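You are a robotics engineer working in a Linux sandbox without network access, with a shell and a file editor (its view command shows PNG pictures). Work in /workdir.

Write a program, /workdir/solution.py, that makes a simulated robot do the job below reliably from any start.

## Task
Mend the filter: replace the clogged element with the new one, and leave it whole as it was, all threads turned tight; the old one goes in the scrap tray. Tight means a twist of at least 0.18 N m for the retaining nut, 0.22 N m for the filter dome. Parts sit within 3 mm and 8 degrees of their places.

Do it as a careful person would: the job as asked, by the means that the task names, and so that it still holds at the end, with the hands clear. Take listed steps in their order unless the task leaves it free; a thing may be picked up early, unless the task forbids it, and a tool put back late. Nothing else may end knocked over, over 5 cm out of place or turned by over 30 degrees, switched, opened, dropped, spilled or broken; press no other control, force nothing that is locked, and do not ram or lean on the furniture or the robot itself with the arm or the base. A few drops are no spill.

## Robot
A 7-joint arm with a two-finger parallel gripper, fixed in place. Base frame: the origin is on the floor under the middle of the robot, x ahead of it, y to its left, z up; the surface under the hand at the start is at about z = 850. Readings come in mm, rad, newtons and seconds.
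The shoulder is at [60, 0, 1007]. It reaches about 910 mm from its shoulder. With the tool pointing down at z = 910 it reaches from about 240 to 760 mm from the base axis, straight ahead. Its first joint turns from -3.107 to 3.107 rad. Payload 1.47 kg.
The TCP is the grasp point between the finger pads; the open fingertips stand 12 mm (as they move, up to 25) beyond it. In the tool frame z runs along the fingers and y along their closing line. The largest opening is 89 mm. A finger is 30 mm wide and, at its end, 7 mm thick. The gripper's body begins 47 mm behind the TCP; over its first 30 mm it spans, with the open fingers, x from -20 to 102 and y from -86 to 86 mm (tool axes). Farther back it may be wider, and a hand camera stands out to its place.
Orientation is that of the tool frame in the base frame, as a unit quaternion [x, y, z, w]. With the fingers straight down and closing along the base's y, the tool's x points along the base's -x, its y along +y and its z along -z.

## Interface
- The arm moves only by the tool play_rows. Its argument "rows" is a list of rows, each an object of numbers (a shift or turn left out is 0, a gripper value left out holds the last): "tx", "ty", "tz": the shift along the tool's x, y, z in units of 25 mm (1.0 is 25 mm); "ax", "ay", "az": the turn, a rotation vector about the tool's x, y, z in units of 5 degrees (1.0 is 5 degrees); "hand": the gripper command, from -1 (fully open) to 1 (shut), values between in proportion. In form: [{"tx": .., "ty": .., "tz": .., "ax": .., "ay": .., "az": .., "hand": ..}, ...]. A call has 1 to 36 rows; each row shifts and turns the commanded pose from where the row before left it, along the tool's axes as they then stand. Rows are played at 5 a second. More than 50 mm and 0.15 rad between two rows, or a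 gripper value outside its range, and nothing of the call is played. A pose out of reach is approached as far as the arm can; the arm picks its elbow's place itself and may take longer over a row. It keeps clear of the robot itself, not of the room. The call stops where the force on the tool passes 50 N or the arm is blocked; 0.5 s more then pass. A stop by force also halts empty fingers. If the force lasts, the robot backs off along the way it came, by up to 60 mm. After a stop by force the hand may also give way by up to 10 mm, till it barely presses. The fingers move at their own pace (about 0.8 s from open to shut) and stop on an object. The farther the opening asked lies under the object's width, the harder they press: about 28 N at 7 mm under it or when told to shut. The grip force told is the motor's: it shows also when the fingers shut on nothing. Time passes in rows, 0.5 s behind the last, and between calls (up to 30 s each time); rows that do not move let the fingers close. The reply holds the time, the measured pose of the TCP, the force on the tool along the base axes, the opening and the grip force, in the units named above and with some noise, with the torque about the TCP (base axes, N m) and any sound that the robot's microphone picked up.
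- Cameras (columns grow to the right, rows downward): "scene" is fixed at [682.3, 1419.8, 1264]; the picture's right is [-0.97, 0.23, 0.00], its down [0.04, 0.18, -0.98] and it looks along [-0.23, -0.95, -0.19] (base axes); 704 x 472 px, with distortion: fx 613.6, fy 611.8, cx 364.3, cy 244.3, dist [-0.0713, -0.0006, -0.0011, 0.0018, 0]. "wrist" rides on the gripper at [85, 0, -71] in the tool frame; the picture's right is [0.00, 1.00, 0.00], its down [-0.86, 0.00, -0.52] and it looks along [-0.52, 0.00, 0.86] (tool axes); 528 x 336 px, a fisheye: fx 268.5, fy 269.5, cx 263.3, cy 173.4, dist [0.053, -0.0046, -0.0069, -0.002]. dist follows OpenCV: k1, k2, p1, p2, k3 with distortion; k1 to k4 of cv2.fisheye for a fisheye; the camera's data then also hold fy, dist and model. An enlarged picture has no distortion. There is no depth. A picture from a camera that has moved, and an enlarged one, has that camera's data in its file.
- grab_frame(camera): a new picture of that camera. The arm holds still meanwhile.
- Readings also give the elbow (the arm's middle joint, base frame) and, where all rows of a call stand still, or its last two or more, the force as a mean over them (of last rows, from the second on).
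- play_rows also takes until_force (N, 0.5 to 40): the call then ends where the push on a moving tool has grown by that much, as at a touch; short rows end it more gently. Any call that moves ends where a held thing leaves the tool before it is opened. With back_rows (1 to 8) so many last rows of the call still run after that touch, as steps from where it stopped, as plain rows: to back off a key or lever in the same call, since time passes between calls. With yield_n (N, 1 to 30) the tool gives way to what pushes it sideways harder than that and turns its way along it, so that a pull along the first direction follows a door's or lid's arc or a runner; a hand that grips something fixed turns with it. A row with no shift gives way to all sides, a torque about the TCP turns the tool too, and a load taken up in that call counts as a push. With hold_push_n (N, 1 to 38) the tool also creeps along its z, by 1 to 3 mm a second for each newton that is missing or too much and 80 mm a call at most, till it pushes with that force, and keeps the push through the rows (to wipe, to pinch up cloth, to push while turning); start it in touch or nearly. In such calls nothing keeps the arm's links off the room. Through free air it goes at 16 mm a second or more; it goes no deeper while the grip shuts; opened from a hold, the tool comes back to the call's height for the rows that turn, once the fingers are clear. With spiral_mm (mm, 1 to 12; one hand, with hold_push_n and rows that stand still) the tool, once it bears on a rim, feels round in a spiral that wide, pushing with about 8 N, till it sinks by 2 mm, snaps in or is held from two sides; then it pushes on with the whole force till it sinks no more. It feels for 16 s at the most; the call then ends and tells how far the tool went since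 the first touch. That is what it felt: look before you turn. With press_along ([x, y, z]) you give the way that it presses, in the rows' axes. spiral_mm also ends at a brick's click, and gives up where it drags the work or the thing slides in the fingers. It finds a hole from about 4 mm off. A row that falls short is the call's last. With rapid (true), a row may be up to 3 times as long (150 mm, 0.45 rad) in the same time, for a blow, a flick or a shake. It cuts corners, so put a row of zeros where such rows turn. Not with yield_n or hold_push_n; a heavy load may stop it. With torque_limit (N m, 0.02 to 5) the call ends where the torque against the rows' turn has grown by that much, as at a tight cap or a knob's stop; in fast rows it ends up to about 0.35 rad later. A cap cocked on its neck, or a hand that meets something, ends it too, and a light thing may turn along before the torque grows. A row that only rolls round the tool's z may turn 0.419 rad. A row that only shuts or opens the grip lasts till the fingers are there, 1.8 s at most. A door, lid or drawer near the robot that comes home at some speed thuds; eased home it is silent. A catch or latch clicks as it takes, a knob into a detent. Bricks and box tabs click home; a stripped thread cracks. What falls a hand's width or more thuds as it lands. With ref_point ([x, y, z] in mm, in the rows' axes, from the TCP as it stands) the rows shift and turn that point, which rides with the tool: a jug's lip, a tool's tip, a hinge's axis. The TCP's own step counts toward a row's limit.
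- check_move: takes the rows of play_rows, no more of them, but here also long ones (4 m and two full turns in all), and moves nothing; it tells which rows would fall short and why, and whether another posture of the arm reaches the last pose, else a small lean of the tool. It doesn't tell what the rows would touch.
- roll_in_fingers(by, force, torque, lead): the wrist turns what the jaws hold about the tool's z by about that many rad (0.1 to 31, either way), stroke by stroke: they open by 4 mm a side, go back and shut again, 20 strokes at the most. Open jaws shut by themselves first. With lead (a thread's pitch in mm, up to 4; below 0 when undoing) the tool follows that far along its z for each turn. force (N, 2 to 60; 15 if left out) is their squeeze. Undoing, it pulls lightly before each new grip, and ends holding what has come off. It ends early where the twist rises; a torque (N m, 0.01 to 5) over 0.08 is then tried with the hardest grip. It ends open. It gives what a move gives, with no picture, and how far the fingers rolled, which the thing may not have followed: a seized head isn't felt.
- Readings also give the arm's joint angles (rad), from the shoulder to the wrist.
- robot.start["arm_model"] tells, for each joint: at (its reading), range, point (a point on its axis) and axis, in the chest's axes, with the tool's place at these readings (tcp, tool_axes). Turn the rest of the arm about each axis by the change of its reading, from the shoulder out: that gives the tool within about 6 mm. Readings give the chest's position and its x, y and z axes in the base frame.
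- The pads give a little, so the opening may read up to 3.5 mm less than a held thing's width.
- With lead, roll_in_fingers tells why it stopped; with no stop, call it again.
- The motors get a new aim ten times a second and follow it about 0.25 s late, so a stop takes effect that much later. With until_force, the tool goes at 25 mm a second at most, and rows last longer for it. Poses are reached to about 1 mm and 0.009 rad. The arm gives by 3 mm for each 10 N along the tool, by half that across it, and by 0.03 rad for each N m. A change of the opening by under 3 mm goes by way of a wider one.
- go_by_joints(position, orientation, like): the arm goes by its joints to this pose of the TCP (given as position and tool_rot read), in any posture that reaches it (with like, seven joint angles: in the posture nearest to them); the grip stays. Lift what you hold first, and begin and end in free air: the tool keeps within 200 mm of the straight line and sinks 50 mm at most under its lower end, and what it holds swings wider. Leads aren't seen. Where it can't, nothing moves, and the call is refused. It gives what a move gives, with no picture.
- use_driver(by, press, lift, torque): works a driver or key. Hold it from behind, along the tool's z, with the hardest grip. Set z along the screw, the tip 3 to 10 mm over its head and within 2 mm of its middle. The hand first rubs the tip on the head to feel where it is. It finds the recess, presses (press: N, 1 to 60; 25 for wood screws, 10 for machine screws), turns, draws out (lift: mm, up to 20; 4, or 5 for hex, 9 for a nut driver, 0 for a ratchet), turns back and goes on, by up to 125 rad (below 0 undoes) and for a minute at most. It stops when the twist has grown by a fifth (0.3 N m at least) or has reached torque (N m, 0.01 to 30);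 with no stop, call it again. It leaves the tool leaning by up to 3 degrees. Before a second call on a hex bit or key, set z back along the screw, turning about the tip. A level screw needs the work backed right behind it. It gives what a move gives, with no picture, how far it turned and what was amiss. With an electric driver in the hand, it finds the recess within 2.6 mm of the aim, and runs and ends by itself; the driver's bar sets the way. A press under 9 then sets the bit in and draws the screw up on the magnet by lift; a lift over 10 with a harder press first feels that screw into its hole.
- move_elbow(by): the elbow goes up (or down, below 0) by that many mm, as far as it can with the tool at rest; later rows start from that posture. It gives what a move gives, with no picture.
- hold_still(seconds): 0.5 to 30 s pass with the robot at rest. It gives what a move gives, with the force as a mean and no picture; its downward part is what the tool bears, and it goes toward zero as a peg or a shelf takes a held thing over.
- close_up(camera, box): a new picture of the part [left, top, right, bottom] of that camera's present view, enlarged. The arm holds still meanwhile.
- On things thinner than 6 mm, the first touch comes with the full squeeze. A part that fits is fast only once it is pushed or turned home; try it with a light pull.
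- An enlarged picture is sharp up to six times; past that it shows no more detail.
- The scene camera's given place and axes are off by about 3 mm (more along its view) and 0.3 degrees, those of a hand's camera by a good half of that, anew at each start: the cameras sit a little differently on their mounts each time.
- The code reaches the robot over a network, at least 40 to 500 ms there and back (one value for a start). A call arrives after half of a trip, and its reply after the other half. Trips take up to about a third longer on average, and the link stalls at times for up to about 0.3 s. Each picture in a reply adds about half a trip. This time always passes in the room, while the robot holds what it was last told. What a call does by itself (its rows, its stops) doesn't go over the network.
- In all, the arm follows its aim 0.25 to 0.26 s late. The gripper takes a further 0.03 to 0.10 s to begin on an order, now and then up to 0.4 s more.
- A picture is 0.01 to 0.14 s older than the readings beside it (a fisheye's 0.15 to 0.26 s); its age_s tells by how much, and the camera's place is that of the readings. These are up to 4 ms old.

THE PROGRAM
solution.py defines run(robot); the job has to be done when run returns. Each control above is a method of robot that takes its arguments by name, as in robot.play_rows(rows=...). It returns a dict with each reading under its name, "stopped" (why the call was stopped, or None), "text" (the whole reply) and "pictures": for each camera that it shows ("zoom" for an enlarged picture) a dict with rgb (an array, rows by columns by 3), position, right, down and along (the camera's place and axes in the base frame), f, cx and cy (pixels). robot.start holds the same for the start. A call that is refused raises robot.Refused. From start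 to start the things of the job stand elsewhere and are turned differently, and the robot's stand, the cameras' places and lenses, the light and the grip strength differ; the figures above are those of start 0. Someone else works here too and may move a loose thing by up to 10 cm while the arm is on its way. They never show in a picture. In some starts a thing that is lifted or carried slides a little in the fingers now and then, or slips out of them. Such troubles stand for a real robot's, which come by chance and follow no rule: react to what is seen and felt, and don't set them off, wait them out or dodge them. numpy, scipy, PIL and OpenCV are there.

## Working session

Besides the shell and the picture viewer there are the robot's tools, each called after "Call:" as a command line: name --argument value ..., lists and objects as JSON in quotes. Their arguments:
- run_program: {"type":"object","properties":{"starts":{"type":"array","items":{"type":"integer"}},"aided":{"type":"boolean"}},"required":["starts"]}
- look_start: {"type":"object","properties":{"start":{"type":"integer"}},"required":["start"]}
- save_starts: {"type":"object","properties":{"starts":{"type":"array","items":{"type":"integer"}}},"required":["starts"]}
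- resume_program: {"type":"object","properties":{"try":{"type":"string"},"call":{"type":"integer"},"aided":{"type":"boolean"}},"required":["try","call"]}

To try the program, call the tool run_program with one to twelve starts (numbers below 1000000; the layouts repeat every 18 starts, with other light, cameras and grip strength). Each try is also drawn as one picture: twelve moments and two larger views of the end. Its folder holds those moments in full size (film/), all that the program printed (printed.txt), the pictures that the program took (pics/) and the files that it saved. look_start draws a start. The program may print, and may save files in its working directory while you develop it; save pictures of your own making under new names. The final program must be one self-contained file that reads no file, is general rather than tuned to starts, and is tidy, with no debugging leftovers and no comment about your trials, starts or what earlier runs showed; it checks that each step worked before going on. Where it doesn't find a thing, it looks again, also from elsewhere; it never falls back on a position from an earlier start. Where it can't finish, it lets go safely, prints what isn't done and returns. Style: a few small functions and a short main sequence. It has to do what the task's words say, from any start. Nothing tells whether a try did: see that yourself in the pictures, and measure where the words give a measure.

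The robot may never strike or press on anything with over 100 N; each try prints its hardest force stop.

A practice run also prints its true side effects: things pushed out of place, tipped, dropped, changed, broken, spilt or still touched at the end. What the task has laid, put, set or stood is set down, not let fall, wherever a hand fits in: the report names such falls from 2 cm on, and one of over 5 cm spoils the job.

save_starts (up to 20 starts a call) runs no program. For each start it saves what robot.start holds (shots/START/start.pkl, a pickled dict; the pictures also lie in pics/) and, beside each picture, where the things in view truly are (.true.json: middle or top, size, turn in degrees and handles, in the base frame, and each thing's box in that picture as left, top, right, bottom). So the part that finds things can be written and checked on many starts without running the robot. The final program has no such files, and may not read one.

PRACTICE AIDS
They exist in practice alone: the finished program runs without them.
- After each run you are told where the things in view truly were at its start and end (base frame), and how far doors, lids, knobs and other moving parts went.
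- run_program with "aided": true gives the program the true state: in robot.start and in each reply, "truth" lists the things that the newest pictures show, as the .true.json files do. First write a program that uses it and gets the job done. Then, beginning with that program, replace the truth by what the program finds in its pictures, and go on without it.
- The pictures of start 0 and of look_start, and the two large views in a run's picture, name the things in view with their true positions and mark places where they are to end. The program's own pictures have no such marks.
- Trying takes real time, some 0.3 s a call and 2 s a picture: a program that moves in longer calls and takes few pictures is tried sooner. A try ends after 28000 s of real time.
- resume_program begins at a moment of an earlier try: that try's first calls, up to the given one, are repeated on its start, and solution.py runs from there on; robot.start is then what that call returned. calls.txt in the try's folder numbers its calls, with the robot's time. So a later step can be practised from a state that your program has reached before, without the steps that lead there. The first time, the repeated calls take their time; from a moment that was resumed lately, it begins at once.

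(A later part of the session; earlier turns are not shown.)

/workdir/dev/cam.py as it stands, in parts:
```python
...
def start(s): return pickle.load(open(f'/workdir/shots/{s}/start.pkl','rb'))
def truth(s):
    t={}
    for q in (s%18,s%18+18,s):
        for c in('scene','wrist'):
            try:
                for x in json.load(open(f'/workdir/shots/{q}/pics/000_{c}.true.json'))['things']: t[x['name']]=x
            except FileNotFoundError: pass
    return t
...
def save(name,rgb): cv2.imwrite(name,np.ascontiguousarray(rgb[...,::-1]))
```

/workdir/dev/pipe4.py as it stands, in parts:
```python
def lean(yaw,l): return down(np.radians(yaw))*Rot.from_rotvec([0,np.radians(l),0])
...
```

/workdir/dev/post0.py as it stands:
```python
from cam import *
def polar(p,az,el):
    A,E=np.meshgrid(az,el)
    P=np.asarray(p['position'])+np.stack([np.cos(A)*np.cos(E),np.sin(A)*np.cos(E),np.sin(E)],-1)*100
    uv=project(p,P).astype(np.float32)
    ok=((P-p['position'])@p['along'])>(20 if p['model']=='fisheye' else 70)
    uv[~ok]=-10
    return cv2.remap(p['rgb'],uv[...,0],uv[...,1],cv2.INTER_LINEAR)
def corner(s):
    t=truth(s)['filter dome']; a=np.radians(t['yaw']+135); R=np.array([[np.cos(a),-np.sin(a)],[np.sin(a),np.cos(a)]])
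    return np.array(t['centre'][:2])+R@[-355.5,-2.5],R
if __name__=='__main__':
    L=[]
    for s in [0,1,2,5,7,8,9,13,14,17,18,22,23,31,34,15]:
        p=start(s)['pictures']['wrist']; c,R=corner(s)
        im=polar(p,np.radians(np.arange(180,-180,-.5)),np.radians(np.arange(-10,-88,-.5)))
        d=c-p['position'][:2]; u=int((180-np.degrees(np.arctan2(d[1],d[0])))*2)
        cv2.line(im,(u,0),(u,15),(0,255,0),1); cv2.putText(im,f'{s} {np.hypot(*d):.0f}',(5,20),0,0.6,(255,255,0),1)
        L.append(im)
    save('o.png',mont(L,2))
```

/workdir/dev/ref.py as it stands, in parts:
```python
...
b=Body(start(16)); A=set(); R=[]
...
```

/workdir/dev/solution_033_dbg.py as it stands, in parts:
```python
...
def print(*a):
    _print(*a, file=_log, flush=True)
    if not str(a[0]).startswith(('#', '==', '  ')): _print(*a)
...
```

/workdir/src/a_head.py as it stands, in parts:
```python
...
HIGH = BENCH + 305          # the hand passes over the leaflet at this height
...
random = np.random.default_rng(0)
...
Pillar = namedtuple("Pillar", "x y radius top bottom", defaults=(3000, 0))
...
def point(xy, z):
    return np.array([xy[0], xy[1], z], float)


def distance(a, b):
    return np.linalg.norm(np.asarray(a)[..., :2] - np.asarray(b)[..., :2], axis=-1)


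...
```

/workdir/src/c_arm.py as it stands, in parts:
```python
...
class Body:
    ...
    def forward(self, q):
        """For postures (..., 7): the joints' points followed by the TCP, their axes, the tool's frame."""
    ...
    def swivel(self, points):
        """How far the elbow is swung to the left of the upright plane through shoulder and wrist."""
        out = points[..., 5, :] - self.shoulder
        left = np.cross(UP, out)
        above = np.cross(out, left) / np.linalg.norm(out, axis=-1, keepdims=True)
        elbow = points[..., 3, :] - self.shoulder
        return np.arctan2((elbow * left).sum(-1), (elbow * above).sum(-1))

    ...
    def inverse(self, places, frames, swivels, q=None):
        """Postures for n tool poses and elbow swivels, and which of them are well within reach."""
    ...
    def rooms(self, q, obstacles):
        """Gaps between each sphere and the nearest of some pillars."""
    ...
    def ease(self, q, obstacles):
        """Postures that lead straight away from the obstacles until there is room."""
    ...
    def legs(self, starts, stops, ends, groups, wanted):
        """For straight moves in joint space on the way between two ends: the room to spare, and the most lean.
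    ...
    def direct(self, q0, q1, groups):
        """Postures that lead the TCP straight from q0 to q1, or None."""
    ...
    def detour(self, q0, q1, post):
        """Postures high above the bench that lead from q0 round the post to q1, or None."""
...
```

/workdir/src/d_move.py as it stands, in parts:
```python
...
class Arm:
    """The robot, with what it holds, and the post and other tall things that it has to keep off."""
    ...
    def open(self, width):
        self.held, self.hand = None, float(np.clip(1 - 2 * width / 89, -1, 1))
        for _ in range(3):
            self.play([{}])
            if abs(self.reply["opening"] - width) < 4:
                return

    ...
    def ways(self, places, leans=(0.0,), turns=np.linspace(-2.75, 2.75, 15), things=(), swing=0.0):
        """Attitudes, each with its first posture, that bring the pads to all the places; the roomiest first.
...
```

```bash
cd /workdir; cat src/b_see.py; cat src/dbg.py; cat dev/tall.py; cat dev/t54.py; cat dev/sm.sh; cat src/ed.py
```

```text
# ---------------------------------------------------------------- seeing

class View:
    """A picture as log brightness, blueness and redness, with the camera that took it."""

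    def __init__(self, picture, correction=np.zeros(6)):
        self.picture = picture
        self.eye = np.array(picture["position"]) + correction[:3]
        self.axes = Rotation.from_rotvec(correction[3:]).apply([picture[k] for k in ("right", "down", "along")])
        smooth = cv2.GaussianBlur(picture["rgb"].astype(np.float32), (0, 0), 0.7)
        r, g, b = cv2.split(np.log(smooth + 12))
        self.tones = np.dstack([(r + g + b) / 3, b - (r + g) / 2, r - (g + b) / 2])
        self.tones[..., 1:] -= np.median(self.tones[..., 1:], (0, 1))

    def pixels(self, points):
        lens = self.picture
        x, y, z = np.moveaxis((points - self.eye) @ self.axes.T, -1, 0)
        off_axis = np.hypot(x, y) + 1e-9
        angle = np.arctan2(off_axis, z)
        k = lens.get("dist", np.zeros(4))
        if lens.get("model") == "fisheye":
            radius = angle * np.polyval([*k[::-1], 1], angle ** 2)
        else:
            radius = np.tan(angle) * np.polyval([k[1], k[0], 1], np.tan(angle) ** 2)
        scale = np.where(angle < 1.1, radius, 99) / off_axis
        return np.stack([lens["cx"] + lens["f"] * x * scale, lens["cy"] + lens.get("fy", lens["f"]) * y * scale], -1)

    def sample(self, xy, z):
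        """The tones at a grid of places at height z; nan outside the picture."""
        uv = self.pixels(np.dstack([xy, np.full(xy.shape[:2], z)])).astype(np.float32)
        return cv2.remap(self.tones, uv[..., 0], uv[..., 1], cv2.INTER_LINEAR, borderValue=(np.nan,) * 3)

    def probe(self, xy):
        """A function that samples (toward the camera, sideways, height) around each place of the grid."""
        front = self.eye[:2] - xy
        front /= np.linalg.norm(front, axis=-1, keepdims=True) + 1e-6
        side = front[..., ::-1] * [-1, 1]
        return lambda *spots: np.array([self.sample(xy + f * front + s * side, BENCH + h) for f, s, h in spots])


def filter_score(view, xy):
    """A blue nut on a dull element on a black block."""
    at = view.probe(xy)
    nut = at((0, -9, 98), (0, 9, 98), (-7, 0, 101), (10, 0, 97)).mean(0)
    beside = np.median(at((0, -22, 98), (0, 22, 98), (-26, 0, 105)), 0)
    body = at((16, -7, 62), (16, 7, 62)).mean(0)
    block = at((26, -12, 40), (26, 12, 40), (32, -16, 22), (32, 16, 22), (32, 0, 18)).mean(0)
    bench = np.median(at((85, 0, 0), (65, -60, 0), (65, 60, 0)), 0)
    return (ramp((nut - np.maximum(beside, body))[..., 1], 0.3)
            * ramp((bench - block)[..., 0], 0.9) * ramp((body - block)[..., 0], 0.35))


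def post_score(view, xy, step):
    """An upright 45 mm profile: a dark groove in each face that is seen, and its two outlines."""
    at = view.probe(xy)
    lines = {s: at(*[(0, s, h) for h in range(30, 400, 40)])[..., 0] for s in (-9, -3, 0, 3, 9)}
    seen = np.maximum(np.isfinite(lines[0]).sum(0), 3)
    groove = ramp(np.minimum(lines[-9], lines[9]) - lines[0], 0.6).sum(0) / seen
    edge = ramp(np.abs(lines[-3] - lines[3]), 0.3).sum(0) / seen
    front = (view.eye[:2] - xy) / (distance(view.eye, xy)[..., None] + 1e-6)
    best = 0
    for turn in np.arange(0, np.pi / 2, np.pi / 24):
        normals = np.array([(np.cos(a), np.sin(a)) for a in turn + np.arange(4) * np.pi / 2])
        grooves = weights = outlines = 0
        for n, m in zip(normals, np.roll(normals, 1, 0)):
            weight = np.clip(front @ n - 0.3, 0, 1)
            grooves += weight * np.roll(groove, -np.round(22 * n / step).astype(int), (0, 1))
            outlines += ((front @ n) * (front @ m) < 0) * np.roll(edge, -np.round(22 * (n + m) / step).astype(int), (0, 1))
            weights += weight
        best = np.maximum(best, grooves / (weights + 1e-6) * outlines / 2)
    return cv2.dilate(best * (distance(view.eye, xy) > 50), np.ones((3, 3)))


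def ring_score(view, centre, reach, step, radius, z):
    """How well the picture's edges follow a level circle, for centres on a grid."""
    spokes = grid((0, 0), radius + 2 * step, step) @ [1, 1j]
    ring = np.clip(1 - np.abs(np.abs(spokes) - radius) / step, 0, 1)
    flat = view.sample(grid(centre, (round(reach / step) + len(ring) // 2) * step, step), z)
    dx, dy = np.gradient(cv2.GaussianBlur(flat, (0, 0), 0.35 / step), step, axis=(0, 1))
    slope = np.nan_to_num(dx + 1j * dy)
    power = (np.abs(slope) ** 2).sum(2)
    edges = (slope ** 2).sum(2) / (power + 4e-4) * np.minimum(power / 0.25, 1) ** 0.15
    return fftconvolve(edges, ring / ring.sum() * np.exp(-2j * np.angle(spokes)), "valid").real


def fit_rings(view, part, foot, reach, step=0.2):
    """The axis of an upright part near foot, and how well it fits, from 0 to 1."""
    scores = [ring_score(view, foot, reach, step, radius, foot[2] + height) for radius, height in part.rings]
    return peak(grid(foot, reach, step), np.mean(scores, 0))


def has_colour(view, part, xy):
    """Whether a part at these places would show its colour: only the nut is blue, only the clogged element brown."""
    at, radius, half = view.probe(xy), part.width / 2, part.height / 2
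    top = at((radius - 5, 0, part.height), (0, radius - 5, part.height), (0, 5 - radius, part.height)).mean(0)
    side = at((radius, 0, half), (radius - 2, 7, half), (radius - 2, -7, half)).mean(0)
    return ((top[..., 1] > 0.18) == (part is NUT)) & ((side[..., 2] > 0.35) == (part is OLD))


def part_score(view, part, centre, reach):
    """How well an upright part on the bench fits, for places 2.5 mm apart."""
    edges = np.mean([ring_score(view, centre, reach, 1.25, radius, BENCH + height) for radius, height in part.rings], 0)
    return cv2.dilate(edges.clip(0), np.ones((3, 3)))[::2, ::2] * has_colour(view, part, grid(centre, reach, 2.5))


def is_free(view, spot):
    """Whether the bench is plain on the camera's side of a spot."""
    xy = grid(spot, 45, 2.5)
    tones = view.sample(xy, BENCH + 10)[(distance(xy, spot) < 45) & ((xy - spot) @ (view.eye[:2] - spot) > 0)]
    return (np.abs(tones - np.nanmedian(tones, 0)) > (0.7, 0.3, 0.3)).any(1).mean() < 0.05


def fit_tray(views, near, reach):
    """The middle of the red tray, or None."""
    xy = grid(near, reach, 2.0)
    red = np.nansum([np.sign(view.sample(xy, BENCH + TRAY_RIM)[..., 2] - 0.45) for view in views], 0) > 0
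    outlines, _ = cv2.findContours(red.astype(np.uint8), cv2.RETR_EXTERNAL, cv2.CHAIN_APPROX_SIMPLE)
    for outline in sorted(outlines, key=cv2.contourArea, reverse=True)[:1]:
        (column, row), sides, _ = cv2.minAreaRect(outline)
        if 40 < min(sides) and max(sides) < 72:
            return xy[round(row), round(column)]


def bare_bench(view, xy, centre):
    """The cells of the grid that belong to the featureless surface around centre."""
    flat = view.sample(xy, BENCH)
    slope = np.linalg.norm(np.gradient(flat, axis=(0, 1)), axis=(0, -1))
    smooth = (slope < 0.045) & (flat[..., 0] > np.nanmedian(flat[..., 0]) - 0.9)
    _, labels = cv2.connectedComponents(cv2.erode(smooth.astype(np.uint8), np.ones((3, 3))), connectivity=4)
    sizes = np.bincount(labels[distance(xy, centre) < 150], minlength=labels.max() + 1)
    return (labels > 0) & (sizes[labels] > 0.25 * sizes[1:].max(initial=0))


# ======== development hooks
import time as _time, traceback as _tb
np.set_printoptions(precision=2, suppress=True, linewidth=200)
_print = print
_log = open('log.txt', 'w')
def print(*a):
    _print(*a, file=_log, flush=True)
    if not str(a[0]).startswith(('#', '==', '  ')): _print(*a)
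_S = {"n": 0, "truth": {}}


class _Spy:
    def __init__(self, robot):
        self._r = robot; self.start = robot.start; self.Refused = robot.Refused
        self._truth(robot.start)

    def _truth(self, r):
        for t in r.get("truth") or []:
            if "centre" not in t: continue
            old = _S["truth"].get(t["name"]); new = (np.array(t["centre"]), t["tilt"])
            if old is None or np.abs(old[0] - new[0]).max() > (1.5 if t["name"] in ("leaflet", "scrap tray") else 25) or abs(old[1] - new[1]) > 10:
                print("      TRUTH", t["name"], t["centre"], "tilt", t["tilt"])
                _S["truth"][t["name"]] = new

    def __getattr__(self, name):
        def call(**k):
            _S["n"] += 1
            try:
                r = getattr(self._r, name)(**k)
            except self.Refused as e:
                print(f"#{_S['n']} {name} REFUSED {e} {k.get('position')} like {np.array(k.get('like', 0))} from {_S['arm'].posture}"); raise
            if "position" in r:
                R = Rotation.from_quat(r["tool_rot"]).as_matrix(); arm = _S.get("arm")
                x = [l[:110] for l in r["text"].split("\n") if l.strip() and not l.startswith(("chest", "elbow", "joints allow", "t:", "position", "tool_rot", "force", "mean force", "wrist_t", "opening", "gripper_f", "joint ang", "stops so", "hardest"))]
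                q = np.array(r["joint angles"])
                extra = f"sw {arm.body.swivel(arm.body.forward(q)[0]):.2f} room {arm.body.rooms(q, arm.post).min():.0f}" if arm else ""
                opts = {a: b for a, b in k.items() if a not in ("rows", "position", "orientation", "like")}
                print(f"#{_S['n']} {name[:4]}{len(k.get('rows', []))} {opts or ''} t{r['t']} {r['position']} y{np.degrees(np.arctan2(R[1,0],R[0,0])):.0f} l{np.round(R[:2,2]*1000).astype(int)} F{r.get('mean force', r['force'])} T{r['wrist_torque'][2]} o{r['opening']} g{r['gripper_force']} j7 {q[6]:.2f} {extra} {'; '.join(x)}")
            else:
                print(f"#{_S['n']} {name}")
            self._truth(r)
            return r
        return call


def _trace(owner, name, show=lambda *a, **k: ""):
    f = getattr(owner, name) if not isinstance(owner, dict) else owner[name]
    def g(*a, **k):
        names = [x.name for x in a if isinstance(x, Part)]
        if not isinstance(owner, dict): print("==", name, *names)
        r = f(*a, **k)
        print("  ->", name, *names, show(r, *a, **k))
        return r
    if isinstance(owner, dict): owner[name] = g
    else: setattr(owner, name, g)


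_G = globals()
_trace(_G, "fit_rings", lambda r, v, p, foot, *a: f"foot {foot} d {r[0]-foot[:2]} fit {r[1]:.2f}")
_trace(_G, "is_free", lambda r, *a: r)
_hc = has_colour
def has_colour(view, part, xy):
    if xy.size == 2: print("  colour", view.probe(xy)((part.width / 2, 0, part.height / 2)).ravel(), _hc(view, part, xy))
    return _hc(view, part, xy)
_trace(_G, "fit_tray", lambda r, *a: r)
_trace(_G, "find_post", lambda r, arm, s: np.array(arm.post))
_trace(_G, "find_filter", lambda r, *a: r)
_trace(_G, "calibrate", lambda r, arm, a: f"{r} MOUNT {arm.mount[:3].round(3).tolist()+arm.mount[3:].round(5).tolist()}")
_trace(Bench, "survey", lambda r, b, **k: {p.name: v for p, v in b.places.items()})
_trace(Body, "detour", lambda r, *a: r and len(r))
_trace(Bench, "free_spot", lambda r, *a: r)
for _n in ("park", "scrap", "fetch", "pick", "unscrew", "put_on", "tighten", "screw_on", "sits", "set_down"):
    _trace(Job, _n, lambda r, *a, **k: r)
_init = Arm.__init__
def _arm_init(self, robot):
    _init(self, robot); _S["arm"] = self
Arm.__init__ = _arm_init
_ls = least_squares
def least_squares(*a, **k):
    r = _ls(*a, **k); print("  residuals", r.fun[6:]); return r
_run = run
def run(robot):
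    try:
        _run(_Spy(robot))
    except Exception:
        print('\n'.join(l for l in _tb.format_exc().split('\n') if not set(l) <= set(' ~^'))[-160:])
import os; os.environ['OMP_NUM_THREADS']=os.environ['OPENBLAS_NUM_THREADS']='1'
from lib import *
for _f in ('d_move','e_job'): exec(open(f'/workdir/src/{_f}.py').read())
np.set_printoptions(precision=2,suppress=True,linewidth=200)
def one(s):
    class R: start=start(s)
    a=Arm(R); a.post=[Pillar(*corner(s)[0],30)]; b=a.body
    q0=([a.posture]+b.ease(a.posture,a.post))[-1]
    P,_,T=b.forward(q0)
    if q0[5]>0 and P[7,2]<1171: q0=b.inverse(point(P[7],1171)[None],T[None],b.swivel(P)[None],q0[None])[0][0]
    a.reply=dict(a.reply); a.reply['joint angles']=q0
    sh=b.shoulder[:2]; foot=np.array(truth(s)['filter dome']['centre'][:2]); perch=sh+(foot-sh)*min(.9,540/distance(foot,sh))
    q1=a.ways(point(perch,HIGH),turns=[-2.2,-1.4,1.4,2.2])[0][1]
    if b.direct(q0,q1,a.post): return
    o=[]
    for k in range(3):
        t0=time.time(); r=b.detour(q0,q1,a.post)
        if r is None: o.append('None'); continue
        P=np.array([q0]+r); room,low,lean=b.legs(P[:-1],P[1:],a.post); o.append('%d:l%.1f r%.0f %.0fs'%(len(r),lean.max(),room.min(),time.time()-t0))
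    return '%d %s'%(s,o)
from multiprocessing import Pool
with Pool(os.cpu_count()) as p: print('\n'.join(x for x in p.map(one,range(72)) if x))
from lib import *
np.set_printoptions(precision=2,suppress=True,linewidth=200)
import sys
for s in map(int,sys.argv[1:]):
    st=start(s); b=Body(st); post=[Pillar(*corner(s)[0],30)]; q=np.array(st['joint angles'])
    e=b.ease(q,post); q0=e[-1] if e else q
    f=np.array(truth(s)['filter dome']['centre'][:2]); sh=b.shoulder[:2]; perch=point(sh+(f-sh)*min(.9,540/distance(f,sh)),1171)
    for turn in (-1.4,1.4):
        q1,ok=b.inverse(perch[None],attitude(np.array([b.bearing(perch)+turn])).as_matrix(),np.zeros(1)); q1=q1[0]
        o=[]
        for k in range(5):
            t0=time.time(); r=b.direct(q0,q1,post) or b.detour(q0,q1,post)
            if r is None: o.append('None'); continue
            P=np.array([q0]+r); room,low,lean=b.legs(P[:-1],P[1:],post)
            o.append('%d legs len %.1f room %.0f lean %.1f (%.0fs)'%(len(r),np.linalg.norm(np.diff(P,axis=0),axis=1).sum(),room.min(),lean.max(),time.time()-t0))
        print(s,turn,o)
    print(P)
#!/bin/sh
# short summary of the notable events of a batch
for d in /workdir/runs/$1_*; do
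echo "$(basename $d): $(grep -c '^#' $d/log.txt) calls; minroom $(grep -o 'room -\?[0-9]*' $d/log.txt | cut -d' ' -f2 | tail -n +3 | sort -n | head -1); spirals $(grep -c spiral_mm $d/log.txt); surveys $(grep -c '== survey' $d/log.txt); detours $(grep -c '== detour' $d/log.txt); $(grep -E -- '-> .* False|slipped|missed|no longer|REFUSED|leant|passed its limit|crack' $d/log.txt | sed 's/  -> //; s/^\(#[0-9]*\).*\(REFUSED\|leant\|passed its limit\|crack\).*/\1 \2/' | cut -c1-50 | tr '\n' ';') $(grep -E 'TRUTH .* tilt ([3-9][0-9]|1[0-9][0-9])' $d/log.txt | tail -1) $(grep -c 'TRUTH leaflet' $d/log.txt)/$(grep -c 'TRUTH scrap tray' $d/log.txt)"
done
def sub(f,a,b):
    s=open(f).read(); assert s.count(a)==1,(f,a,s.count(a)); open(f,'w').write(s.replace(a,b))
def block(f,start,end,new):
    s=open(f).read(); i=s.index(start); j=s.index(end,i+1) if end else len(s); open(f,'w').write(s[:i]+new+s[j:])
```

```bash
cd /workdir/dev; cat > tall.py <<'EOF'
import os,sys; os.environ['OMP_NUM_THREADS']=os.environ['OPENBLAS_NUM_THREADS']='1'
from lib import *
for _f in ('d_move','e_job'): exec(open(f'/workdir/src/{_f}.py').read())
np.set_printoptions(precision=2,suppress=True,linewidth=200)
def one(s):
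    class R: start=start(s)
    a=Arm(R); a.post=[Pillar(*corner(s)[0],30)]; b=a.body
    q0=([a.posture]+b.ease(a.posture,a.post+b.STAND))[-1]
    P,_,T=b.forward(q0)
    if q0[5]>0 and P[7,2]<1171: q0=b.inverse(point(P[7],1171)[None],T[None],b.swivel(P)[None],q0[None])[0][0]
    a.reply=dict(a.reply); a.reply['joint angles']=q0
    sh=b.shoulder[:2]; foot=np.array(truth(s)['filter dome']['centre'][:2]); perch=sh+(foot-sh)*min(.9,540/distance(foot,sh))
    q1=a.ways(point(perch,HIGH),turns=[-2.2,-1.4,1.4,2.2])[0][1]
    if b.direct(q0,q1,[a.post]): return
    o=[]
    for k in range(3):
        t0=time.time(); r=b.detour(q0,q1,a.post)
        if r is None: o.append('None'); continue
        P=np.array([q0]+r); room,lean=b.legs(P[:-1],P[1:],P[[0,-1]],[a.post],15); o.append('%d:l%.1f r%.0f %.0fs'%(len(r),lean.max(),room.min(),time.time()-t0))
    return '%d q5=%.1f %s'%(s,q0[5],o)
from multiprocessing import Pool
with Pool(os.cpu_count()) as p: print('\n'.join(x for x in p.map(one,[int(x) for x in sys.argv[1:]] or range(92),1) if x))
EOF
cat lib.py | head -40; time timeout 550 python tall.py
```

```text
import warnings; warnings.simplefilter('ignore')
from cam import start,truth,loadpic,mont,save
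from post0 import corner
import time,glob
for _f in ('a_head','b_see','c_arm'): exec(open(f'/workdir/src/{_f}.py').read())
8 q5=1.7 ['2:l0.1 r8 5s', '2:l0.2 r10 4s', '2:l0.2 r10 4s']
11 q5=1.9 ['2:l0.1 r17 6s', '2:l0.1 r17 4s', '2:l0.1 r17 6s']
34 q5=1.8 ['2:l0.4 r7 3s', '2:l0.3 r7 4s', '2:l0.1 r7 3s']
39 q5=1.9 ['2:l0.1 r7 4s', '2:l0.3 r7 3s', '2:l0.1 r7 2s']
40 q5=1.8 ['5:l0.6 r7 2s', '4:l0.5 r4 2s', '4:l0.1 r1 1s']
49 q5=2.2 ['2:l0.3 r22 6s', '2:l0.2 r28 10s', '2:l0.3 r28 7s']
51 q5=1.8 ['3:l0.1 r1 3s', '5:l0.0 r5 3s', '4:l0.1 r7 3s']
54 q5=-1.6 ['None', 'None', 'None']
56 q5=1.8 ['2:l0.1 r10 4s', '2:l0.1 r10 6s', '2:l0.2 r9 3s']
65 q5=1.7 ['2:l0.3 r8 2s', '2:l0.2 r8 1s', '2:l0.5 r8 2s']
70 q5=1.7 ['2:l0.0 r11 7s', '2:l0.1 r12 4s', '2:l0.0 r12 4s']
74 q5=2.2 ['3:l0.3 r6 5s', '3:l0.3 r8 4s', '3:l0.2 r8 2s']
88 q5=1.7 ['3:l0.3 r0 3s', 'None', 'None']
real	1m14.867s
user	1m13.088s
sys	1m3.225s
```

```bash
cd /workdir/dev; cat > t54d.py <<'EOF'
import os,sys; os.environ['OMP_NUM_THREADS']=os.environ['OPENBLAS_NUM_THREADS']='1'
from lib import *
for _f in ('d_move','e_job'): exec(open(f'/workdir/src/{_f}.py').read())
np.set_printoptions(precision=2,suppress=True,linewidth=200)
for s in map(int,sys.argv[1:]):
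    class R: start=start(s)
    a=Arm(R); a.post=[Pillar(*corner(s)[0],30)]; b=a.body
    print(s,'post',a.post[0][:2],'shoulder',b.shoulder,'pos',a.position,'q',a.posture, 'chest',R.start['chest position'])
    q0=([a.posture]+b.ease(a.posture,a.post+b.STAND))[-1]
    P,_,T=b.forward(q0)
    print(' q0',q0); print(P[[3,5,7]]); print(' post',b.rooms(q0,a.post)); 
    for p in b.STAND: print(' stand',b.rooms(q0,[p]).min())
    print(' filter',truth(s)['filter dome']['centre'])
EOF
python t54d.py 54 88 40 51; cat ref.py; grep -h REFUSED ../runs/033_start54/log.txt | head -8;  grep -h REFUSED ../runs/033_start88/log.txt | head -30
```

```text
54 post (np.float64(139.5), np.float64(322.5)) shoulder [  60.    0. 1007.] pos [  91.6  380.5 1115.1] q [-0.79 -0.46  1.8   1.37 -2.69 -1.65  1.07] chest [-0.0, -0.0, 1007.0]
 q0 [-0.76 -0.34  2.05  1.33 -2.63 -1.6   1.07]
[[   5.01  115.7  1275.72]
 [  58.9   448.02 1375.61]
 [  -7.57  396.43 1131.4 ]]
 post [161.68 151.47  96.94  73.17  54.09  39.68  31.85  32.03  40.19  54.84  74.09  96.41 120.75 146.46  42.39  53.44  66.5   57.32 134.37 159.3  120.39  70.64 137.67  79.18 132.37 103.33]
 stand 16.52900116209419
 stand 75.47304640077601
 stand 241.31746465605374
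 filter [495.0, 325.0, 922.0]
88 post (np.float64(104.5), np.float64(428.5)) shoulder [  60.     0.  1006.8] pos [ -22.3  459.  1171.4] q [ 1.82  0.02 -0.07  1.42  0.    1.69 -1.4 ] chest [0.0, 0.0, 1006.8]
 q0 [ 1.84  0.02 -0.05  1.42  0.    1.69 -1.4 ]
[[  46.86   58.27 1298.37]
 [ -24.3   380.94 1417.34]
 [ -40.54  455.5  1170.71]]
 post [289.69 275.83  24.74  61.3   68.41  80.95  97.74 117.67 139.88 163.74 188.79 214.74 241.36 268.5   69.49  69.5   71.51  43.29 148.57 173.15 102.34  85.89 111.58  92.29 105.96  96.21]
 stand 43.169046525175474
 stand 34.33360634759194
 stand 201.8220726954496
 filter [460.0, 431.0, 922.0]
40 post (np.float64(210.5), np.float64(252.5)) shoulder [  59.8    0.1 1007.1] pos [ 109.2  301.3 1208.6] q [ 1.32 -0.46  0.06  1.77  0.03  1.83 -1.77] chest [-0.2, 0.1, 1007.1]
 q0 [ 1.33 -0.46  0.08  1.77  0.03  1.83 -1.77]
[[  35.66  -80.84 1292.58]
 [  80.57  226.34 1456.77]
 [  94.27  303.19 1210.64]]
 post [291.41 279.84  22.46  56.54  69.13  85.97 105.89 127.98 151.62 176.38 201.94 228.12 254.76 281.76  49.63  49.42  51.21  28.32 125.68 149.06  89.49  57.84  99.96  62.83  89.82  70.86]
 stand 94.12972357887892
 stand 22.875807618899003
 stand 301.7332040745182
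 filter [566.0, 255.0, 922.0]
51 post (np.float64(210.5), np.float64(322.5)) shoulder [  60.     0.  1006.8] pos [  97.6  345.8 1198.1] q [ 1.44 -0.34  0.02  1.71  0.01  1.77 -1.69] chest [0.0, 0.0, 1006.8]
 q0 [ 1.45 -0.34  0.04  1.71  0.02  1.77 -1.69]
[[  52.42  -46.73 1300.67]
 [  75.62  273.34 1443.23]
 [  80.71  348.24 1196.15]]
 post [316.65 304.56  34.6   67.56  81.99 100.19 121.13 144.01 168.31 193.62 219.7  246.36 273.46 300.91  54.01  54.09  56.16  28.3  133.13 157.74  87.95  70.66  97.4   77.29  91.13  80.95]
 stand 91.49201503305798
 stand 30.665499251245095
 stand 307.74577231909007
 filter [566.0, 325.0, 922.0]
from lib import *
import re
np.set_printoptions(precision=0,suppress=True,linewidth=200)
b=Body(start(16)); A=set(); R=[]
for f in sorted(glob.glob('../runs/0[23]*/log.txt')):
    for l in open(f):
        m=re.search(r'REFUSED.*like \[(.*?)\] from \[(.*?)\]',l)
        if m:
            q1,q0=(np.array(x.split(),float) for x in m.groups()); A.add(tuple(q0))
            Q=np.linspace(q0,q1,10); R.append([b.rooms(Q,[p]).min() for p in b.STAND[:2]]+[int(f.split('start')[1].split('/')[0])])
R=np.array(R); print('refused: min of both',np.sort(R[:,:2].min(1))); print(R[R[:,:2].min(1)>15])
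print('accepted',[np.array([b.rooms(np.array(q),[p]).min() for p in b.STAND[:2]]) for q in A])
print('starts',np.sort([min(b.rooms(np.array(start(s)['joint angles']),[p]).min() for p in b.STAND[:2]) for s in range(72)])[:12])
#3 go_by_joints REFUSED it found no way there; nothing moved [-59.823674399143805, 666.1209364804419, 1348.5292052707348] like [-0.52 -0.42  1.73  1.3  -1.68 -0.44  1.48] from [-0.75 -0.5   1.81  1.35 -2.67 -1.62  1.07]
#4 go_by_joints REFUSED it found no way there; nothing moved [-80.7507000621307, 479.8862704714492, 1171.8991971070996] like [-0.28 -0.37  1.54  1.46 -2.23 -1.22  0.89] from [-0.75 -0.5   1.81  1.35 -2.67 -1.62  1.07]
#5 go_by_joints REFUSED it found no way there; nothing moved [30.663482185709427, 479.47120346456995, 1114.2405193740933] like [-0.56 -0.45  1.69  1.42 -2.5  -1.26  1.01] from [-0.75 -0.5   1.81  1.35 -2.67 -1.62  1.07]
#8 go_by_joints REFUSED it found no way there; nothing moved [-13.268708608120576, 403.68254723450667, 1279.7908059070003] like [ 1.81 -0.5   0.28  1.96 -0.8   1.33  0.38] from [ 1.09  0.09  0.74  1.67 -0.95  0.68  0.48]
#9 go_by_joints REFUSED it found no way there; nothing moved [-11.333034857157216, 518.5014127039467, 1245.0133601048983] like [ 1.37 -0.2   0.51  1.73 -0.62  1.14  0.81] from [ 1.09  0.09  0.74  1.67 -0.95  0.68  0.48]
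#12 go_by_joints REFUSED it found no way there; nothing moved [-43.088137982005925, 302.43343536812404, 1251.9444861242896] like [ 1.75 -0.51  0.24  1.74 -0.19  1.74  1.9 ] from [ 1.47 -0.32  0.46  1.72 -0.42  1.37  1.42]
#13 go_by_joints REFUSED it found no way there; nothing moved [-52.2376701787656, 287.6694462849925, 1264.824436942226] like [ 1.4  -0.37  0.35  1.48  0.14  2.01  1.36] from [ 1.47 -0.32  0.46  1.72 -0.42  1.37  1.42]
#14 go_by_joints REFUSED it found no way there; nothing moved [-54.26474008563436, 304.01900492868026, 1239.15141540276] like [ 1.89 -0.53  0.19  1.82 -0.24  1.67  1.55] from [ 1.47 -0.32  0.46  1.72 -0.42  1.37  1.42]
#5 go_by_joints REFUSED it found no way there; nothing moved [-21.20823634950233, 209.1563578473443, 1262.4988502241001] like [ 1.76 -0.59  0.08  1.67  0.05  2.06  0.44] from [ 1.82  0.01  0.01  1.42 -0.01  1.69 -0.49]
#6 go_by_joints REFUSED it found no way there; nothing moved [-43.171697912440166, 237.13008306328302, 1229.6580440054454] like [ 1.68 -0.57  0.16  1.77  0.09  1.94  0.32] from [ 1.82  0.01  0.01  1.42 -0.01  1.69 -0.49]
#8 go_by_joints REFUSED it found no way there; nothing moved [6.501215186983169, 250.10699536101103, 1211.1792153039414] like [ 1.64 -0.6   0.08  1.86  0.05  1.89  0.34] from [ 1.7  -0.3   0.07  1.64  0.03  1.79 -0.08]
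#9 go_by_joints REFUSED it found no way there; nothing moved [74.2007007278167, 187.50387974263472, 1243.4578843654815] like [ 1.45 -0.76  0.1   1.84 -0.08  2.02  0.06] from [ 1.7  -0.3   0.07  1.64  0.03  1.79 -0.08]
#10 go_by_joints REFUSED it found no way there; nothing moved [-73.41141720623637, 269.64116013576074, 1221.908914595495] like [ 1.71 -0.46  0.2   1.72  0.09  1.88  0.92] from [ 1.7  -0.3   0.07  1.64  0.03  1.79 -0.08]
#11 go_by_joints REFUSED it found no way there; nothing moved [33.88239947134971, 262.18823420506374, 1244.5915342012283] like [ 1.61 -0.52  0.03  1.7   0.02  1.96  0.1 ] from [ 1.7  -0.3   0.07  1.64  0.03  1.79 -0.08]
#12 go_by_joints REFUSED it found no way there; nothing moved [-45.54689662903055, 212.29177351667295, 1237.8935705238187] like [ 1.64 -0.41  0.21  1.59  0.11  2.21  0.03] from [ 1.7  -0.3   0.07  1.64  0.03  1.79 -0.08]
#13 go_by_joints REFUSED it found no way there; nothing moved [21.694310214583528, 186.7762784290731, 1251.6415671272957] like [ 1.7  -0.7   0.03  1.76  0.02  2.08  0.56] from [ 1.7  -0.3   0.07  1.64  0.03  1.79 -0.08]
#14 go_by_joints REFUSED it found no way there; nothing moved [17.452499468184705, 196.7458070431711, 1251.6942713441283] like [ 1.65 -0.67  0.05  1.75  0.04  2.06  0.3 ] from [ 1.7  -0.3   0.07  1.64  0.03  1.79 -0.08]
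#15 go_by_joints REFUSED it found no way there; nothing moved [-75.90479213691069, 228.79114172644205, 1207.132145787396] like [ 1.8  -0.59  0.17  1.85  0.1   1.87  0.53] from [ 1.7  -0.3   0.07  1.64  0.03  1.79 -0.08]
#16 go_by_joints REFUSED it found no way there; nothing moved [-23.574708912366077, 232.90431579031235, 1207.121984660526] like [ 1.86 -0.63  0.03  1.89  0.02  1.89  0.31] from [ 1.7  -0.3   0.07  1.64  0.03  1.79 -0.08]
#17 go_by_joints REFUSED it found no way there; nothing moved [2.0236124374139566, 269.98963774511145, 1236.718071303321] like [ 1.68 -0.5   0.06  1.71  0.03  1.93  0.21] from [ 1.7  -0.3   0.07  1.64  0.03  1.79 -0.08]
#18 go_by_joints REFUSED it found no way there; nothing moved [22.687862604225987, 183.8677488992725, 1222.9827104556427] like [ 1.34 -0.79  0.16  1.89  0.13  2.03  0.67] from [ 1.7  -0.3   0.07  1.64  0.03  1.79 -0.08]
#19 go_by_joints REFUSED it found no way there; nothing moved [26.72528857591318, 273.8378264378091, 1258.1110045983382] like [ 1.57 -0.45  0.07  1.6   0.03  2.   -0.01] from [ 1.7  -0.3   0.07  1.64  0.03  1.79 -0.08]
#20 go_by_joints REFUSED it found no way there; nothing moved [-56.05838635731942, 243.94519436333294, 1223.1529846286662] like [ 1.67 -0.55  0.19  1.77  0.11  1.91  0.33] from [ 1.7  -0.3   0.07  1.64  0.03  1.79 -0.08]
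#21 go_by_joints REFUSED it found no way there; nothing moved [-4.53044424540338, 297.43663302185803, 1243.1369870158069] like [ 1.64 -0.4   0.09  1.61  0.04  1.93 -0.02] from [ 1.7  -0.3   0.07  1.64  0.03  1.79 -0.08]
#22 go_by_joints REFUSED it found no way there; nothing moved [33.768410799888954, 276.6696653943908, 1209.8496413977186] like [ 1.54 -0.57  0.15  1.85 -0.06  1.83 -0.07] from [ 1.7  -0.3   0.07  1.64  0.03  1.79 -0.08]
#23 go_by_joints REFUSED it found no way there; nothing moved [40.09724413006162, 272.9700454177984, 1220.613432804251] like [ 1.65 -0.54  0.    1.79 -0.01  1.88 -0.06] from [ 1.7  -0.3   0.07  1.64  0.03  1.79 -0.08]
#24 go_by_joints REFUSED it found no way there; nothing moved [10.315084979621773, 250.98500326164316, 1233.50700397201] like [ 1.3  -0.59  0.24  1.75  0.14  1.96  0.06] from [ 1.7  -0.3   0.07  1.64  0.03  1.79 -0.08]
#25 go_by_joints REFUSED it found no way there; nothing moved [40.50662768025772, 174.08999212098618, 1267.6411174791263] like [ 1.25 -0.72  0.15  1.7   0.12  2.15  0.07] from [ 1.7  -0.3   0.07  1.64  0.03  1.79 -0.08]
#26 go_by_joints REFUSED it found no way there; nothing moved [-22.07080390710485, 248.4908674151522, 1225.3765800839956] like [ 1.72 -0.56  0.09  1.78  0.05  1.92  1.05] from [ 1.7  -0.3   0.07  1.64  0.03  1.79 -0.08]
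#27 go_by_joints REFUSED it found no way there; nothing moved [24.99317885673249, 166.31077193968383, 1244.2160299517773] like [ 1.3  -0.79  0.16  1.81  0.13  2.11  0.36] from [ 1.7  -0.3   0.07  1.64  0.03  1.79 -0.08]
```

```bash
cd /workdir; ls shots/54/pics shots/88/pics; python - <<'EOF'
from PIL import Image
import glob
ims=[Image.open(glob.glob(f'/workdir/shots/{s}/pics/*scene.png')[0]) for s in (54,88)]
W=sum(i.width for i in ims);H=max(i.height for i in ims)
o=Image.new('RGB',(W,H));x=0
for i in ims:o.paste(i,(x,0));x+=i.width
o.save('/workdir/dev/o.png')
EOF
```

```text
shots/54/pics:
000_scene.json
000_scene.png
000_scene.true.json
000_wrist.json
000_wrist.png
000_wrist.true.json

shots/88/pics:
000_scene.json
000_scene.png
000_scene.true.json
000_wrist.json
000_wrist.png
000_wrist.true.json
```

View /workdir/dev/o.png

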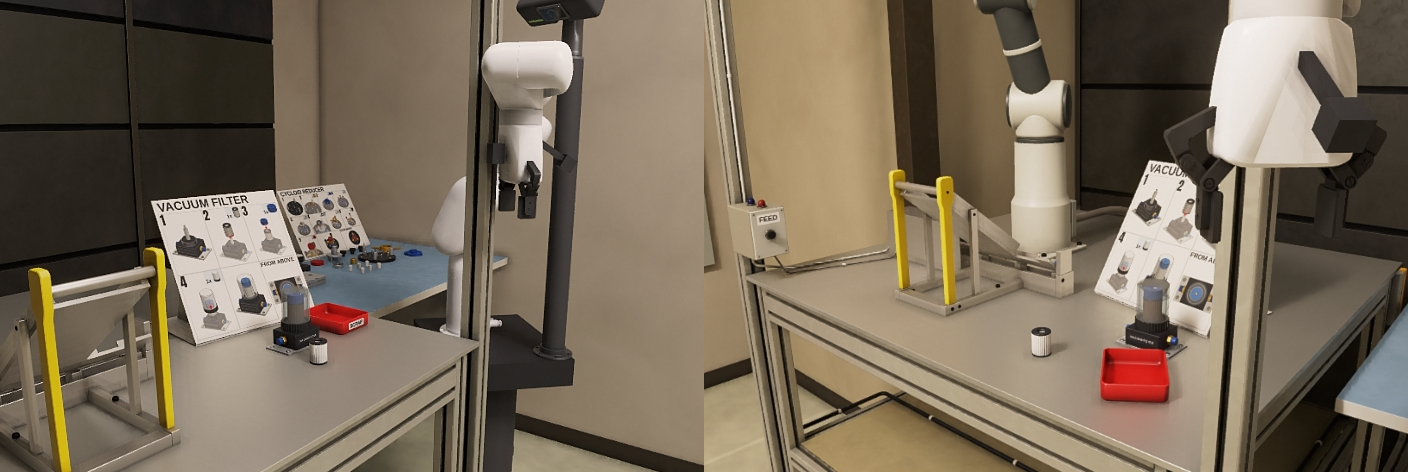

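```bash
cd /workdir/dev; python - <<'EOF'
from lib import *
np.set_printoptions(precision=2,suppress=True,linewidth=200)
for s in range(92):
    q=np.array(start(s)['joint angles'])
    if q[5]<0.8 or abs(q[2])>0.8 or abs(q[4])>1: print(s,q,start(s)['position'],corner(s)[0])
print(start(0)['arm_model']['range'])
print({k:(v.get('centre'),v.get('size'),v.get('top')) for k,v in truth(0).items()})
EOF
```

```text
1 [ 0.19  0.46  1.44  1.42 -0.46  1.65 -1.56] [214.1, 489.3, 1115.4] [139.5 322.5]
3 [ 1.55 -0.77 -0.8   1.86 -0.55  1.83 -2.39] [405.5, 57.8, 1149.2] [245.5 287.5]
4 [ 1.51 -0.46 -0.88  1.67 -0.35  1.77 -2.53] [434.7, 105.8, 1176.2] [210.5 252.5]
5 [ 1.57 -0.64 -0.83  1.57 -0.5   1.99 -2.51] [411.9, 35.0, 1218.1] [ 68.5 322.5]
7 [ 0.11  0.52  1.53  1.43 -0.53  1.67 -1.56] [235.9, 479.3, 1115.6] [139.5 322.5]
9 [ 0.56  0.66  1.86  1.28 -0.7   1.98 -0.97] [10.3, 463.0, 1190.8] [ 68.5 322.5]
10 [ 1.48 -0.71 -0.88  1.99 -0.53  1.64 -2.45] [428.0, 64.4, 1096.0] [139.5 322.5]
17 [ 0.16  0.49  1.48  1.31 -0.5   1.75 -1.61] [246.8, 473.4, 1144.9] [174.5 287.5]
18 [ 0.61  0.56  1.42  0.87 -0.64  2.08 -1.49] [179.5, 481.3, 1227.9] [139.5 322.5]
22 [ 2.46 -0.24 -1.27  1.67 -0.23  1.54 -1.93] [299.7, 391.4, 1114.9] [210.5 252.5]
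29 [ 1.36 -0.59 -0.91  1.66 -0.47  1.84 -2.74] [442.4, -21.6, 1179.1] [ 33.5 287.5]
37 [-1.67 -0.75  0.85  1.76  0.56  1.87  2.35] [416.8, -72.6, 1162.9] [139.5 322.5]
46 [ 0.23  0.44  1.39  1.33 -0.43  1.71 -1.61] [224.0, 484.8, 1139.6] [139.5 322.5]
48 [-0.25  0.57  1.96  1.33 -0.58  1.97 -1.62] [271.9, 374.7, 1211.2] [174.5 287.5]
53 [ 1.54 -0.81 -0.91  1.97 -0.62  1.71 -2.42] [431.7, 40.8, 1096.0] [174.5 287.5]
54 [-0.79 -0.46  1.8   1.37 -2.69 -1.65  1.07] [91.6, 380.5, 1115.1] [139.5 322.5]
55 [-1.63 -0.83  0.84  1.85  0.61  1.86  2.35] [414.0, -54.0, 1142.2] [139.5 322.5]
61 [-1.92 -0.69  1.01  1.51  0.62  1.96  2.38] [455.7, -82.1, 1193.7] [139.5 322.5]
65 [ 0.05  0.32  1.76  1.48 -0.32  1.72 -1.37] [82.2, 455.7, 1166.2] [ 33.5 287.5]
67 [ 1.34 -0.54 -0.9   1.75 -0.42  1.74 -2.69] [448.3, 18.1, 1155.6] [ 33.5 287.5]
75 [ 1.33 -0.46 -0.88  1.73 -0.36  1.71 -2.68] [451.9, 46.9, 1156.0] [245.5 287.5]
79 [ 0.19  0.45  1.43  1.42 -0.44  1.64 -1.57] [213.4, 489.6, 1115.2] [139.5 322.5]
84 [ 1.59 -0.43 -0.95  1.44 -0.37  1.94 -2.6 ] [435.8, 73.1, 1229.3] [174.5 287.5]
87 [ 0.05  0.46  1.49  1.45 -0.46  1.64 -1.65] [258.6, 467.1, 1115.3] [210.5 322.5]
91 [-0.23  0.41  1.86  1.23 -0.43  2.   -1.68] [241.9, 379.3, 1240.3] [139.5 322.5]
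[[-3.05433, 3.05433], [-2.02458, 2.05949], [-3.05433, 3.05433], [-0.05236, 3.15905], [-3.05433, 3.05433], [-1.65806, 3.10669], [-3.05433, 3.05433]]
{'new element': ([459.0, 417.0, 870.0], [32.0, 32.0, 40.0], None), 'retaining nut': ([495.0, 325.0, 943.0], [30.0, 30.0, 15.0], None), 'filter dome': ([495.0, 325.0, 922.0], [57.0, 57.0, 76.0], None), 'clogged element': ([495.0, 325.0, 916.0], [32.0, 32.0, 40.0], None), 'vac scrap': (None, [89.0, 114.0], [414.0, 216.0, 854.0])}
```

```bash
cd /workdir/dev; cat > t54e.py <<'EOF'
import os,sys; os.environ['OMP_NUM_THREADS']=os.environ['OPENBLAS_NUM_THREADS']='1'
from lib import *
for _f in ('d_move','e_job'): exec(open(f'/workdir/src/{_f}.py').read())
np.set_printoptions(precision=2,suppress=True,linewidth=200)
_d=dijkstra
def dijkstra(c,**k):
    d0=_d(c,directed=False,indices=0); d1=_d(c,directed=False,indices=1)
    print('  nodes',len(c),'from start',np.isfinite(d0).sum(),'from goal',np.isfinite(d1).sum())
    return _d(c,**k)
for s in map(int,sys.argv[1:]):
    class R: start=start(s)
    a=Arm(R); a.post=[Pillar(*corner(s)[0],30)]; b=a.body
    q0=([a.posture]+b.ease(a.posture,a.post+b.STAND))[-1]
    P,_,T=b.forward(q0)
    if q0[5]>0 and P[7,2]<1171: q0=b.inverse(point(P[7],1171)[None],T[None],b.swivel(P)[None],q0[None])[0][0]
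    a.reply=dict(a.reply); a.reply['joint angles']=q0
    sh=b.shoulder[:2]; foot=np.array(truth(s)['filter dome']['centre'][:2]); perch=sh+(foot-sh)*min(.9,540/distance(foot,sh))
    q1=a.ways(point(perch,HIGH),turns=[-2.2,-1.4,1.4,2.2])[0][1]
    print(s,q0,q1)
    for k in range(8):
        r=b.detour(q0,q1,a.post)
        if r: print(np.array(r)); print(b.forward(np.array(r))[0][:,7])
EOF
python t54e.py 54 88
```

```text
54 [-0.76 -0.34  2.05  1.33 -2.63 -1.6   1.07] [-0.37  0.26  1.24  1.31 -0.25  1.74  1.58]
88 [ 1.84  0.03 -0.05  1.42  0.    1.69 -1.4 ] [ 0.82  0.29 -0.    1.08  0.    1.77 -1.4 ]
[[ 1.81 -0.54 -0.07  1.97 -0.03  1.71 -0.69]
 [ 1.15 -0.63 -0.15  1.83 -0.09  1.93 -0.69]
 [ 0.82  0.29 -0.    1.08  0.    1.77 -1.4 ]]
[[  20.33  294.97 1163.07]
 [ 220.94  185.43 1219.6 ]
 [ 420.    387.9  1171.  ]]
[[ 1.99 -0.43 -0.36  1.81  0.3   1.87 -0.05]
 [ 1.6  -1.05 -0.21  1.73 -0.14  1.95 -0.31]
 [ 0.82  0.29 -0.    1.08  0.    1.77 -1.4 ]]
[[ -17.58  290.23 1196.23]
 [ 165.19  105.83 1323.46]
 [ 420.    387.9  1171.  ]]
[[ 1.57 -0.01  0.19  1.42 -0.    2.18 -1.64]
 [ 1.6  -0.45  0.03  1.91  0.02  1.69 -2.19]
 [ 1.39 -0.55 -0.01  1.9  -0.    1.79 -1.99]
 [ 1.13 -0.3  -0.08  1.69 -0.02  1.75 -2.  ]
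 [ 0.82  0.29 -0.    1.08  0.    1.77 -1.4 ]]
[[  -3.1   329.82 1176.58]
 [  32.9   325.25 1162.5 ]
 [ 112.9   279.1  1188.72]
 [ 246.4   311.79 1192.6 ]
 [ 420.    387.9  1171.  ]]
[[ 2.03 -0.45 -0.25  1.87 -0.11  1.71 -0.83]
 [ 1.37 -0.77 -0.19  2.04 -0.14  1.87 -0.95]
 [ 0.82  0.29 -0.    1.08  0.    1.77 -1.4 ]]
[[  27.86  328.17 1170.45]
 [ 187.78  184.77 1178.93]
 [ 420.    387.9  1171.  ]]
[[ 1.72 -0.12  0.1   1.6   0.16  1.61 -1.7 ]
 [ 1.2  -0.62  0.15  1.93  0.09  1.82 -1.55]
 [ 1.03 -0.58 -0.13  1.77 -0.07  1.95 -1.69]
 [ 0.82  0.29 -0.    1.08  0.    1.77 -1.4 ]]
[[ -87.74  414.83 1173.12]
 [  85.77  265.28 1188.27]
 [ 237.45  179.44 1230.98]
 [ 420.    387.9  1171.  ]]
[[ 2.03 -0.45 -0.23  1.89  0.33  1.35  0.48]
 [ 1.67 -0.88 -0.12  2.12 -0.1   1.9   0.07]
 [ 1.33 -0.75 -0.08  1.96 -0.06  1.93 -0.55]
 [ 0.82  0.29 -0.    1.08  0.    1.77 -1.4 ]]
[[ -88.12  381.34 1222.44]
 [  95.89  184.1  1170.47]
 [ 145.42  192.53 1202.96]
 [ 420.    387.9  1171.  ]]
```

```bash
cd /workdir/dev; cat > t54f.py <<'EOF'
import os,sys; os.environ['OMP_NUM_THREADS']=os.environ['OPENBLAS_NUM_THREADS']='1'
from lib import *
import lib
for _f in ('d_move','e_job'): exec(open(f'/workdir/src/{_f}.py').read())
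np.set_printoptions(precision=2,suppress=True,linewidth=200)
_d=dijkstra
def dj(c,**k):
    d0=_d(c,directed=False,indices=0); d1=_d(c,directed=False,indices=1)
    print('  nodes',len(c),'from start',np.isfinite(d0).sum(),'from goal',np.isfinite(d1).sum())
    return _d(c,**k)
lib.dijkstra=dj
s=54
class R: start=start(s)
a=Arm(R); a.post=[Pillar(*corner(s)[0],30)]; b=a.body
q0=np.array([-0.76,-0.34,2.05,1.33,-2.63,-1.6,1.07]); q1=np.array([-0.37,0.26,1.24,1.31,-0.25,1.74,1.58])
for k in range(4): b.detour(q0,q1,a.post)
# local growth
ends=np.array([q0,q1])
N=np.clip(q0+random.normal(0,0.3,(3000,7)),*b.limits)
P=b.forward(N)[0]
rp=b.rooms(N,a.post).min(1); rs=np.array([b.rooms(N,[p]).min(1) for p in b.STAND])
print((rp>15).mean(),(rs>15).mean(1),(P[:,7,2]>HIGH).mean(), ((rp>15)&(rs>15).all(0)&(P[:,7,2]>HIGH)&(P[:,7,2]<HIGH+200)).mean())
ok=(rp>15)&(rs>15).all(0)&(P[:,7,2]>HIGH)
sp,lean=b.legs(np.tile(q0,(ok.sum(),1)),N[ok],ends,[a.post],15)
print((sp>0).mean()); print(np.c_[N[ok][sp>0],P[ok][sp>0][:,7],lean[sp>0]][:30])
EOF
python t54f.py
```

```text
  nodes 45 from start 3 from goal 41
  nodes 37 from start 3 from goal 34
  nodes 52 from start 7 from goal 45
  nodes 48 from start 4 from goal 41
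0.559 [0.52 0.91 0.94] 0.45266666666666666 0.05
0.32954545454545453
[[  -0.65   -0.08    2.22    1.32   -2.69   -1.62    1.12  -58.69  342.98 1200.72    0.41]
 [  -0.48    0.03    2.14    1.59   -2.34   -1.07    1.17 -158.    422.53 1205.02    0.93]
 [  -0.35   -0.16    1.95    1.36   -2.91   -1.28    1.03  -39.22  430.68 1166.2     0.46]
 [  -0.63   -0.19    2.04    1.34   -2.61   -1.32    1.49  -31.2   445.89 1175.05    0.54]
 [  -0.55    0.03    2.24    1.44   -2.27   -1.62    1.15 -155.54  286.24 1265.84    0.9 ]
 [  -0.74    0.      2.4     1.47   -2.99   -1.27    0.83  -16.76  405.55 1156.64    0.43]
 [  -1.07   -0.24    2.64    1.05   -2.99   -1.34    1.05   -6.82  476.69 1205.04    0.54]
 [  -0.4    -0.16    1.81    1.34   -2.99   -1.14    1.21   64.37  470.83 1188.09    0.62]
 [  -0.72   -0.16    2.23    1.21   -2.99   -1.46    1.23   20.45  412.36 1195.85    0.37]
 [  -0.9    -0.21    2.4     1.13   -2.65   -1.38    0.66  -64.6   449.09 1216.14    0.59]
 [  -0.91   -0.38    2.22    1.31   -1.87   -1.62    1.43 -154.58  431.43 1209.51    0.97]
 [  -0.86   -0.35    2.1     1.24   -2.08   -1.33    1.44  -93.39  505.22 1205.35    0.84]
 [  -0.9    -0.28    2.22    0.99   -2.52   -1.39    1.35  -39.14  475.27 1251.51    0.69]
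 [  -0.66   -0.18    2.12    1.37   -2.21   -1.47    1.3  -140.    398.97 1216.41    0.8 ]
 [  -0.86   -0.34    2.19    1.07   -2.72   -1.62    1.73   -9.89  419.94 1186.37    0.28]
 [  -0.97   -0.2     2.45    1.2    -2.3    -1.62    0.61 -121.27  379.13 1234.31    0.72]
 [  -0.24   -0.16    1.74    1.4    -2.4    -1.62    1.02 -114.65  338.74 1204.56    0.58]
 [  -0.83   -0.25    2.28    1.04   -2.51   -1.25    1.02  -90.58  491.16 1253.33    0.79]
 [  -0.47   -0.14    2.04    1.35   -1.8    -1.04    1.61 -228.11  464.49 1350.92    1.36]
 [  -0.54   -0.2     1.89    1.29   -2.83   -1.5     0.78   29.4   398.58 1179.44    0.31]
 [  -0.7    -0.21    2.08    1.23   -2.39   -1.62    1.04  -84.67  383.45 1220.09    0.59]
 [  -0.73   -0.28    2.14    1.18   -2.5    -1.62    1.07  -79.02  394.26 1194.51    0.43]
 [  -0.76   -0.02    2.51    1.38   -2.96   -1.62    1.11  -46.49  319.97 1185.42    0.22]
 [  -0.27    0.02    1.93    1.64   -2.18   -1.62    1.1  -161.65  279.67 1226.11    0.99]
 [  -0.86   -0.29    2.23    1.13   -2.45   -1.62    0.46  -72.09  409.12 1203.29    0.49]
 [  -0.8    -0.27    2.21    1.12   -2.6    -1.5     1.52  -57.32  431.86 1202.79    0.47]
 [  -0.38   -0.22    1.74    1.28   -2.76   -1.56    1.05    2.46  383.17 1194.46    0.31]
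 [  -0.46   -0.11    1.98    1.52   -2.39   -1.62    0.97 -107.57  326.81 1181.95    0.66]
 [  -0.75   -0.16    2.31    1.17   -2.87   -1.62    1.32  -27.28  371.41 1206.86    0.28]
 [  -0.49   -0.17    2.08    1.36   -2.33   -1.62    1.38 -154.84  333.74 1210.45    0.66]]
```

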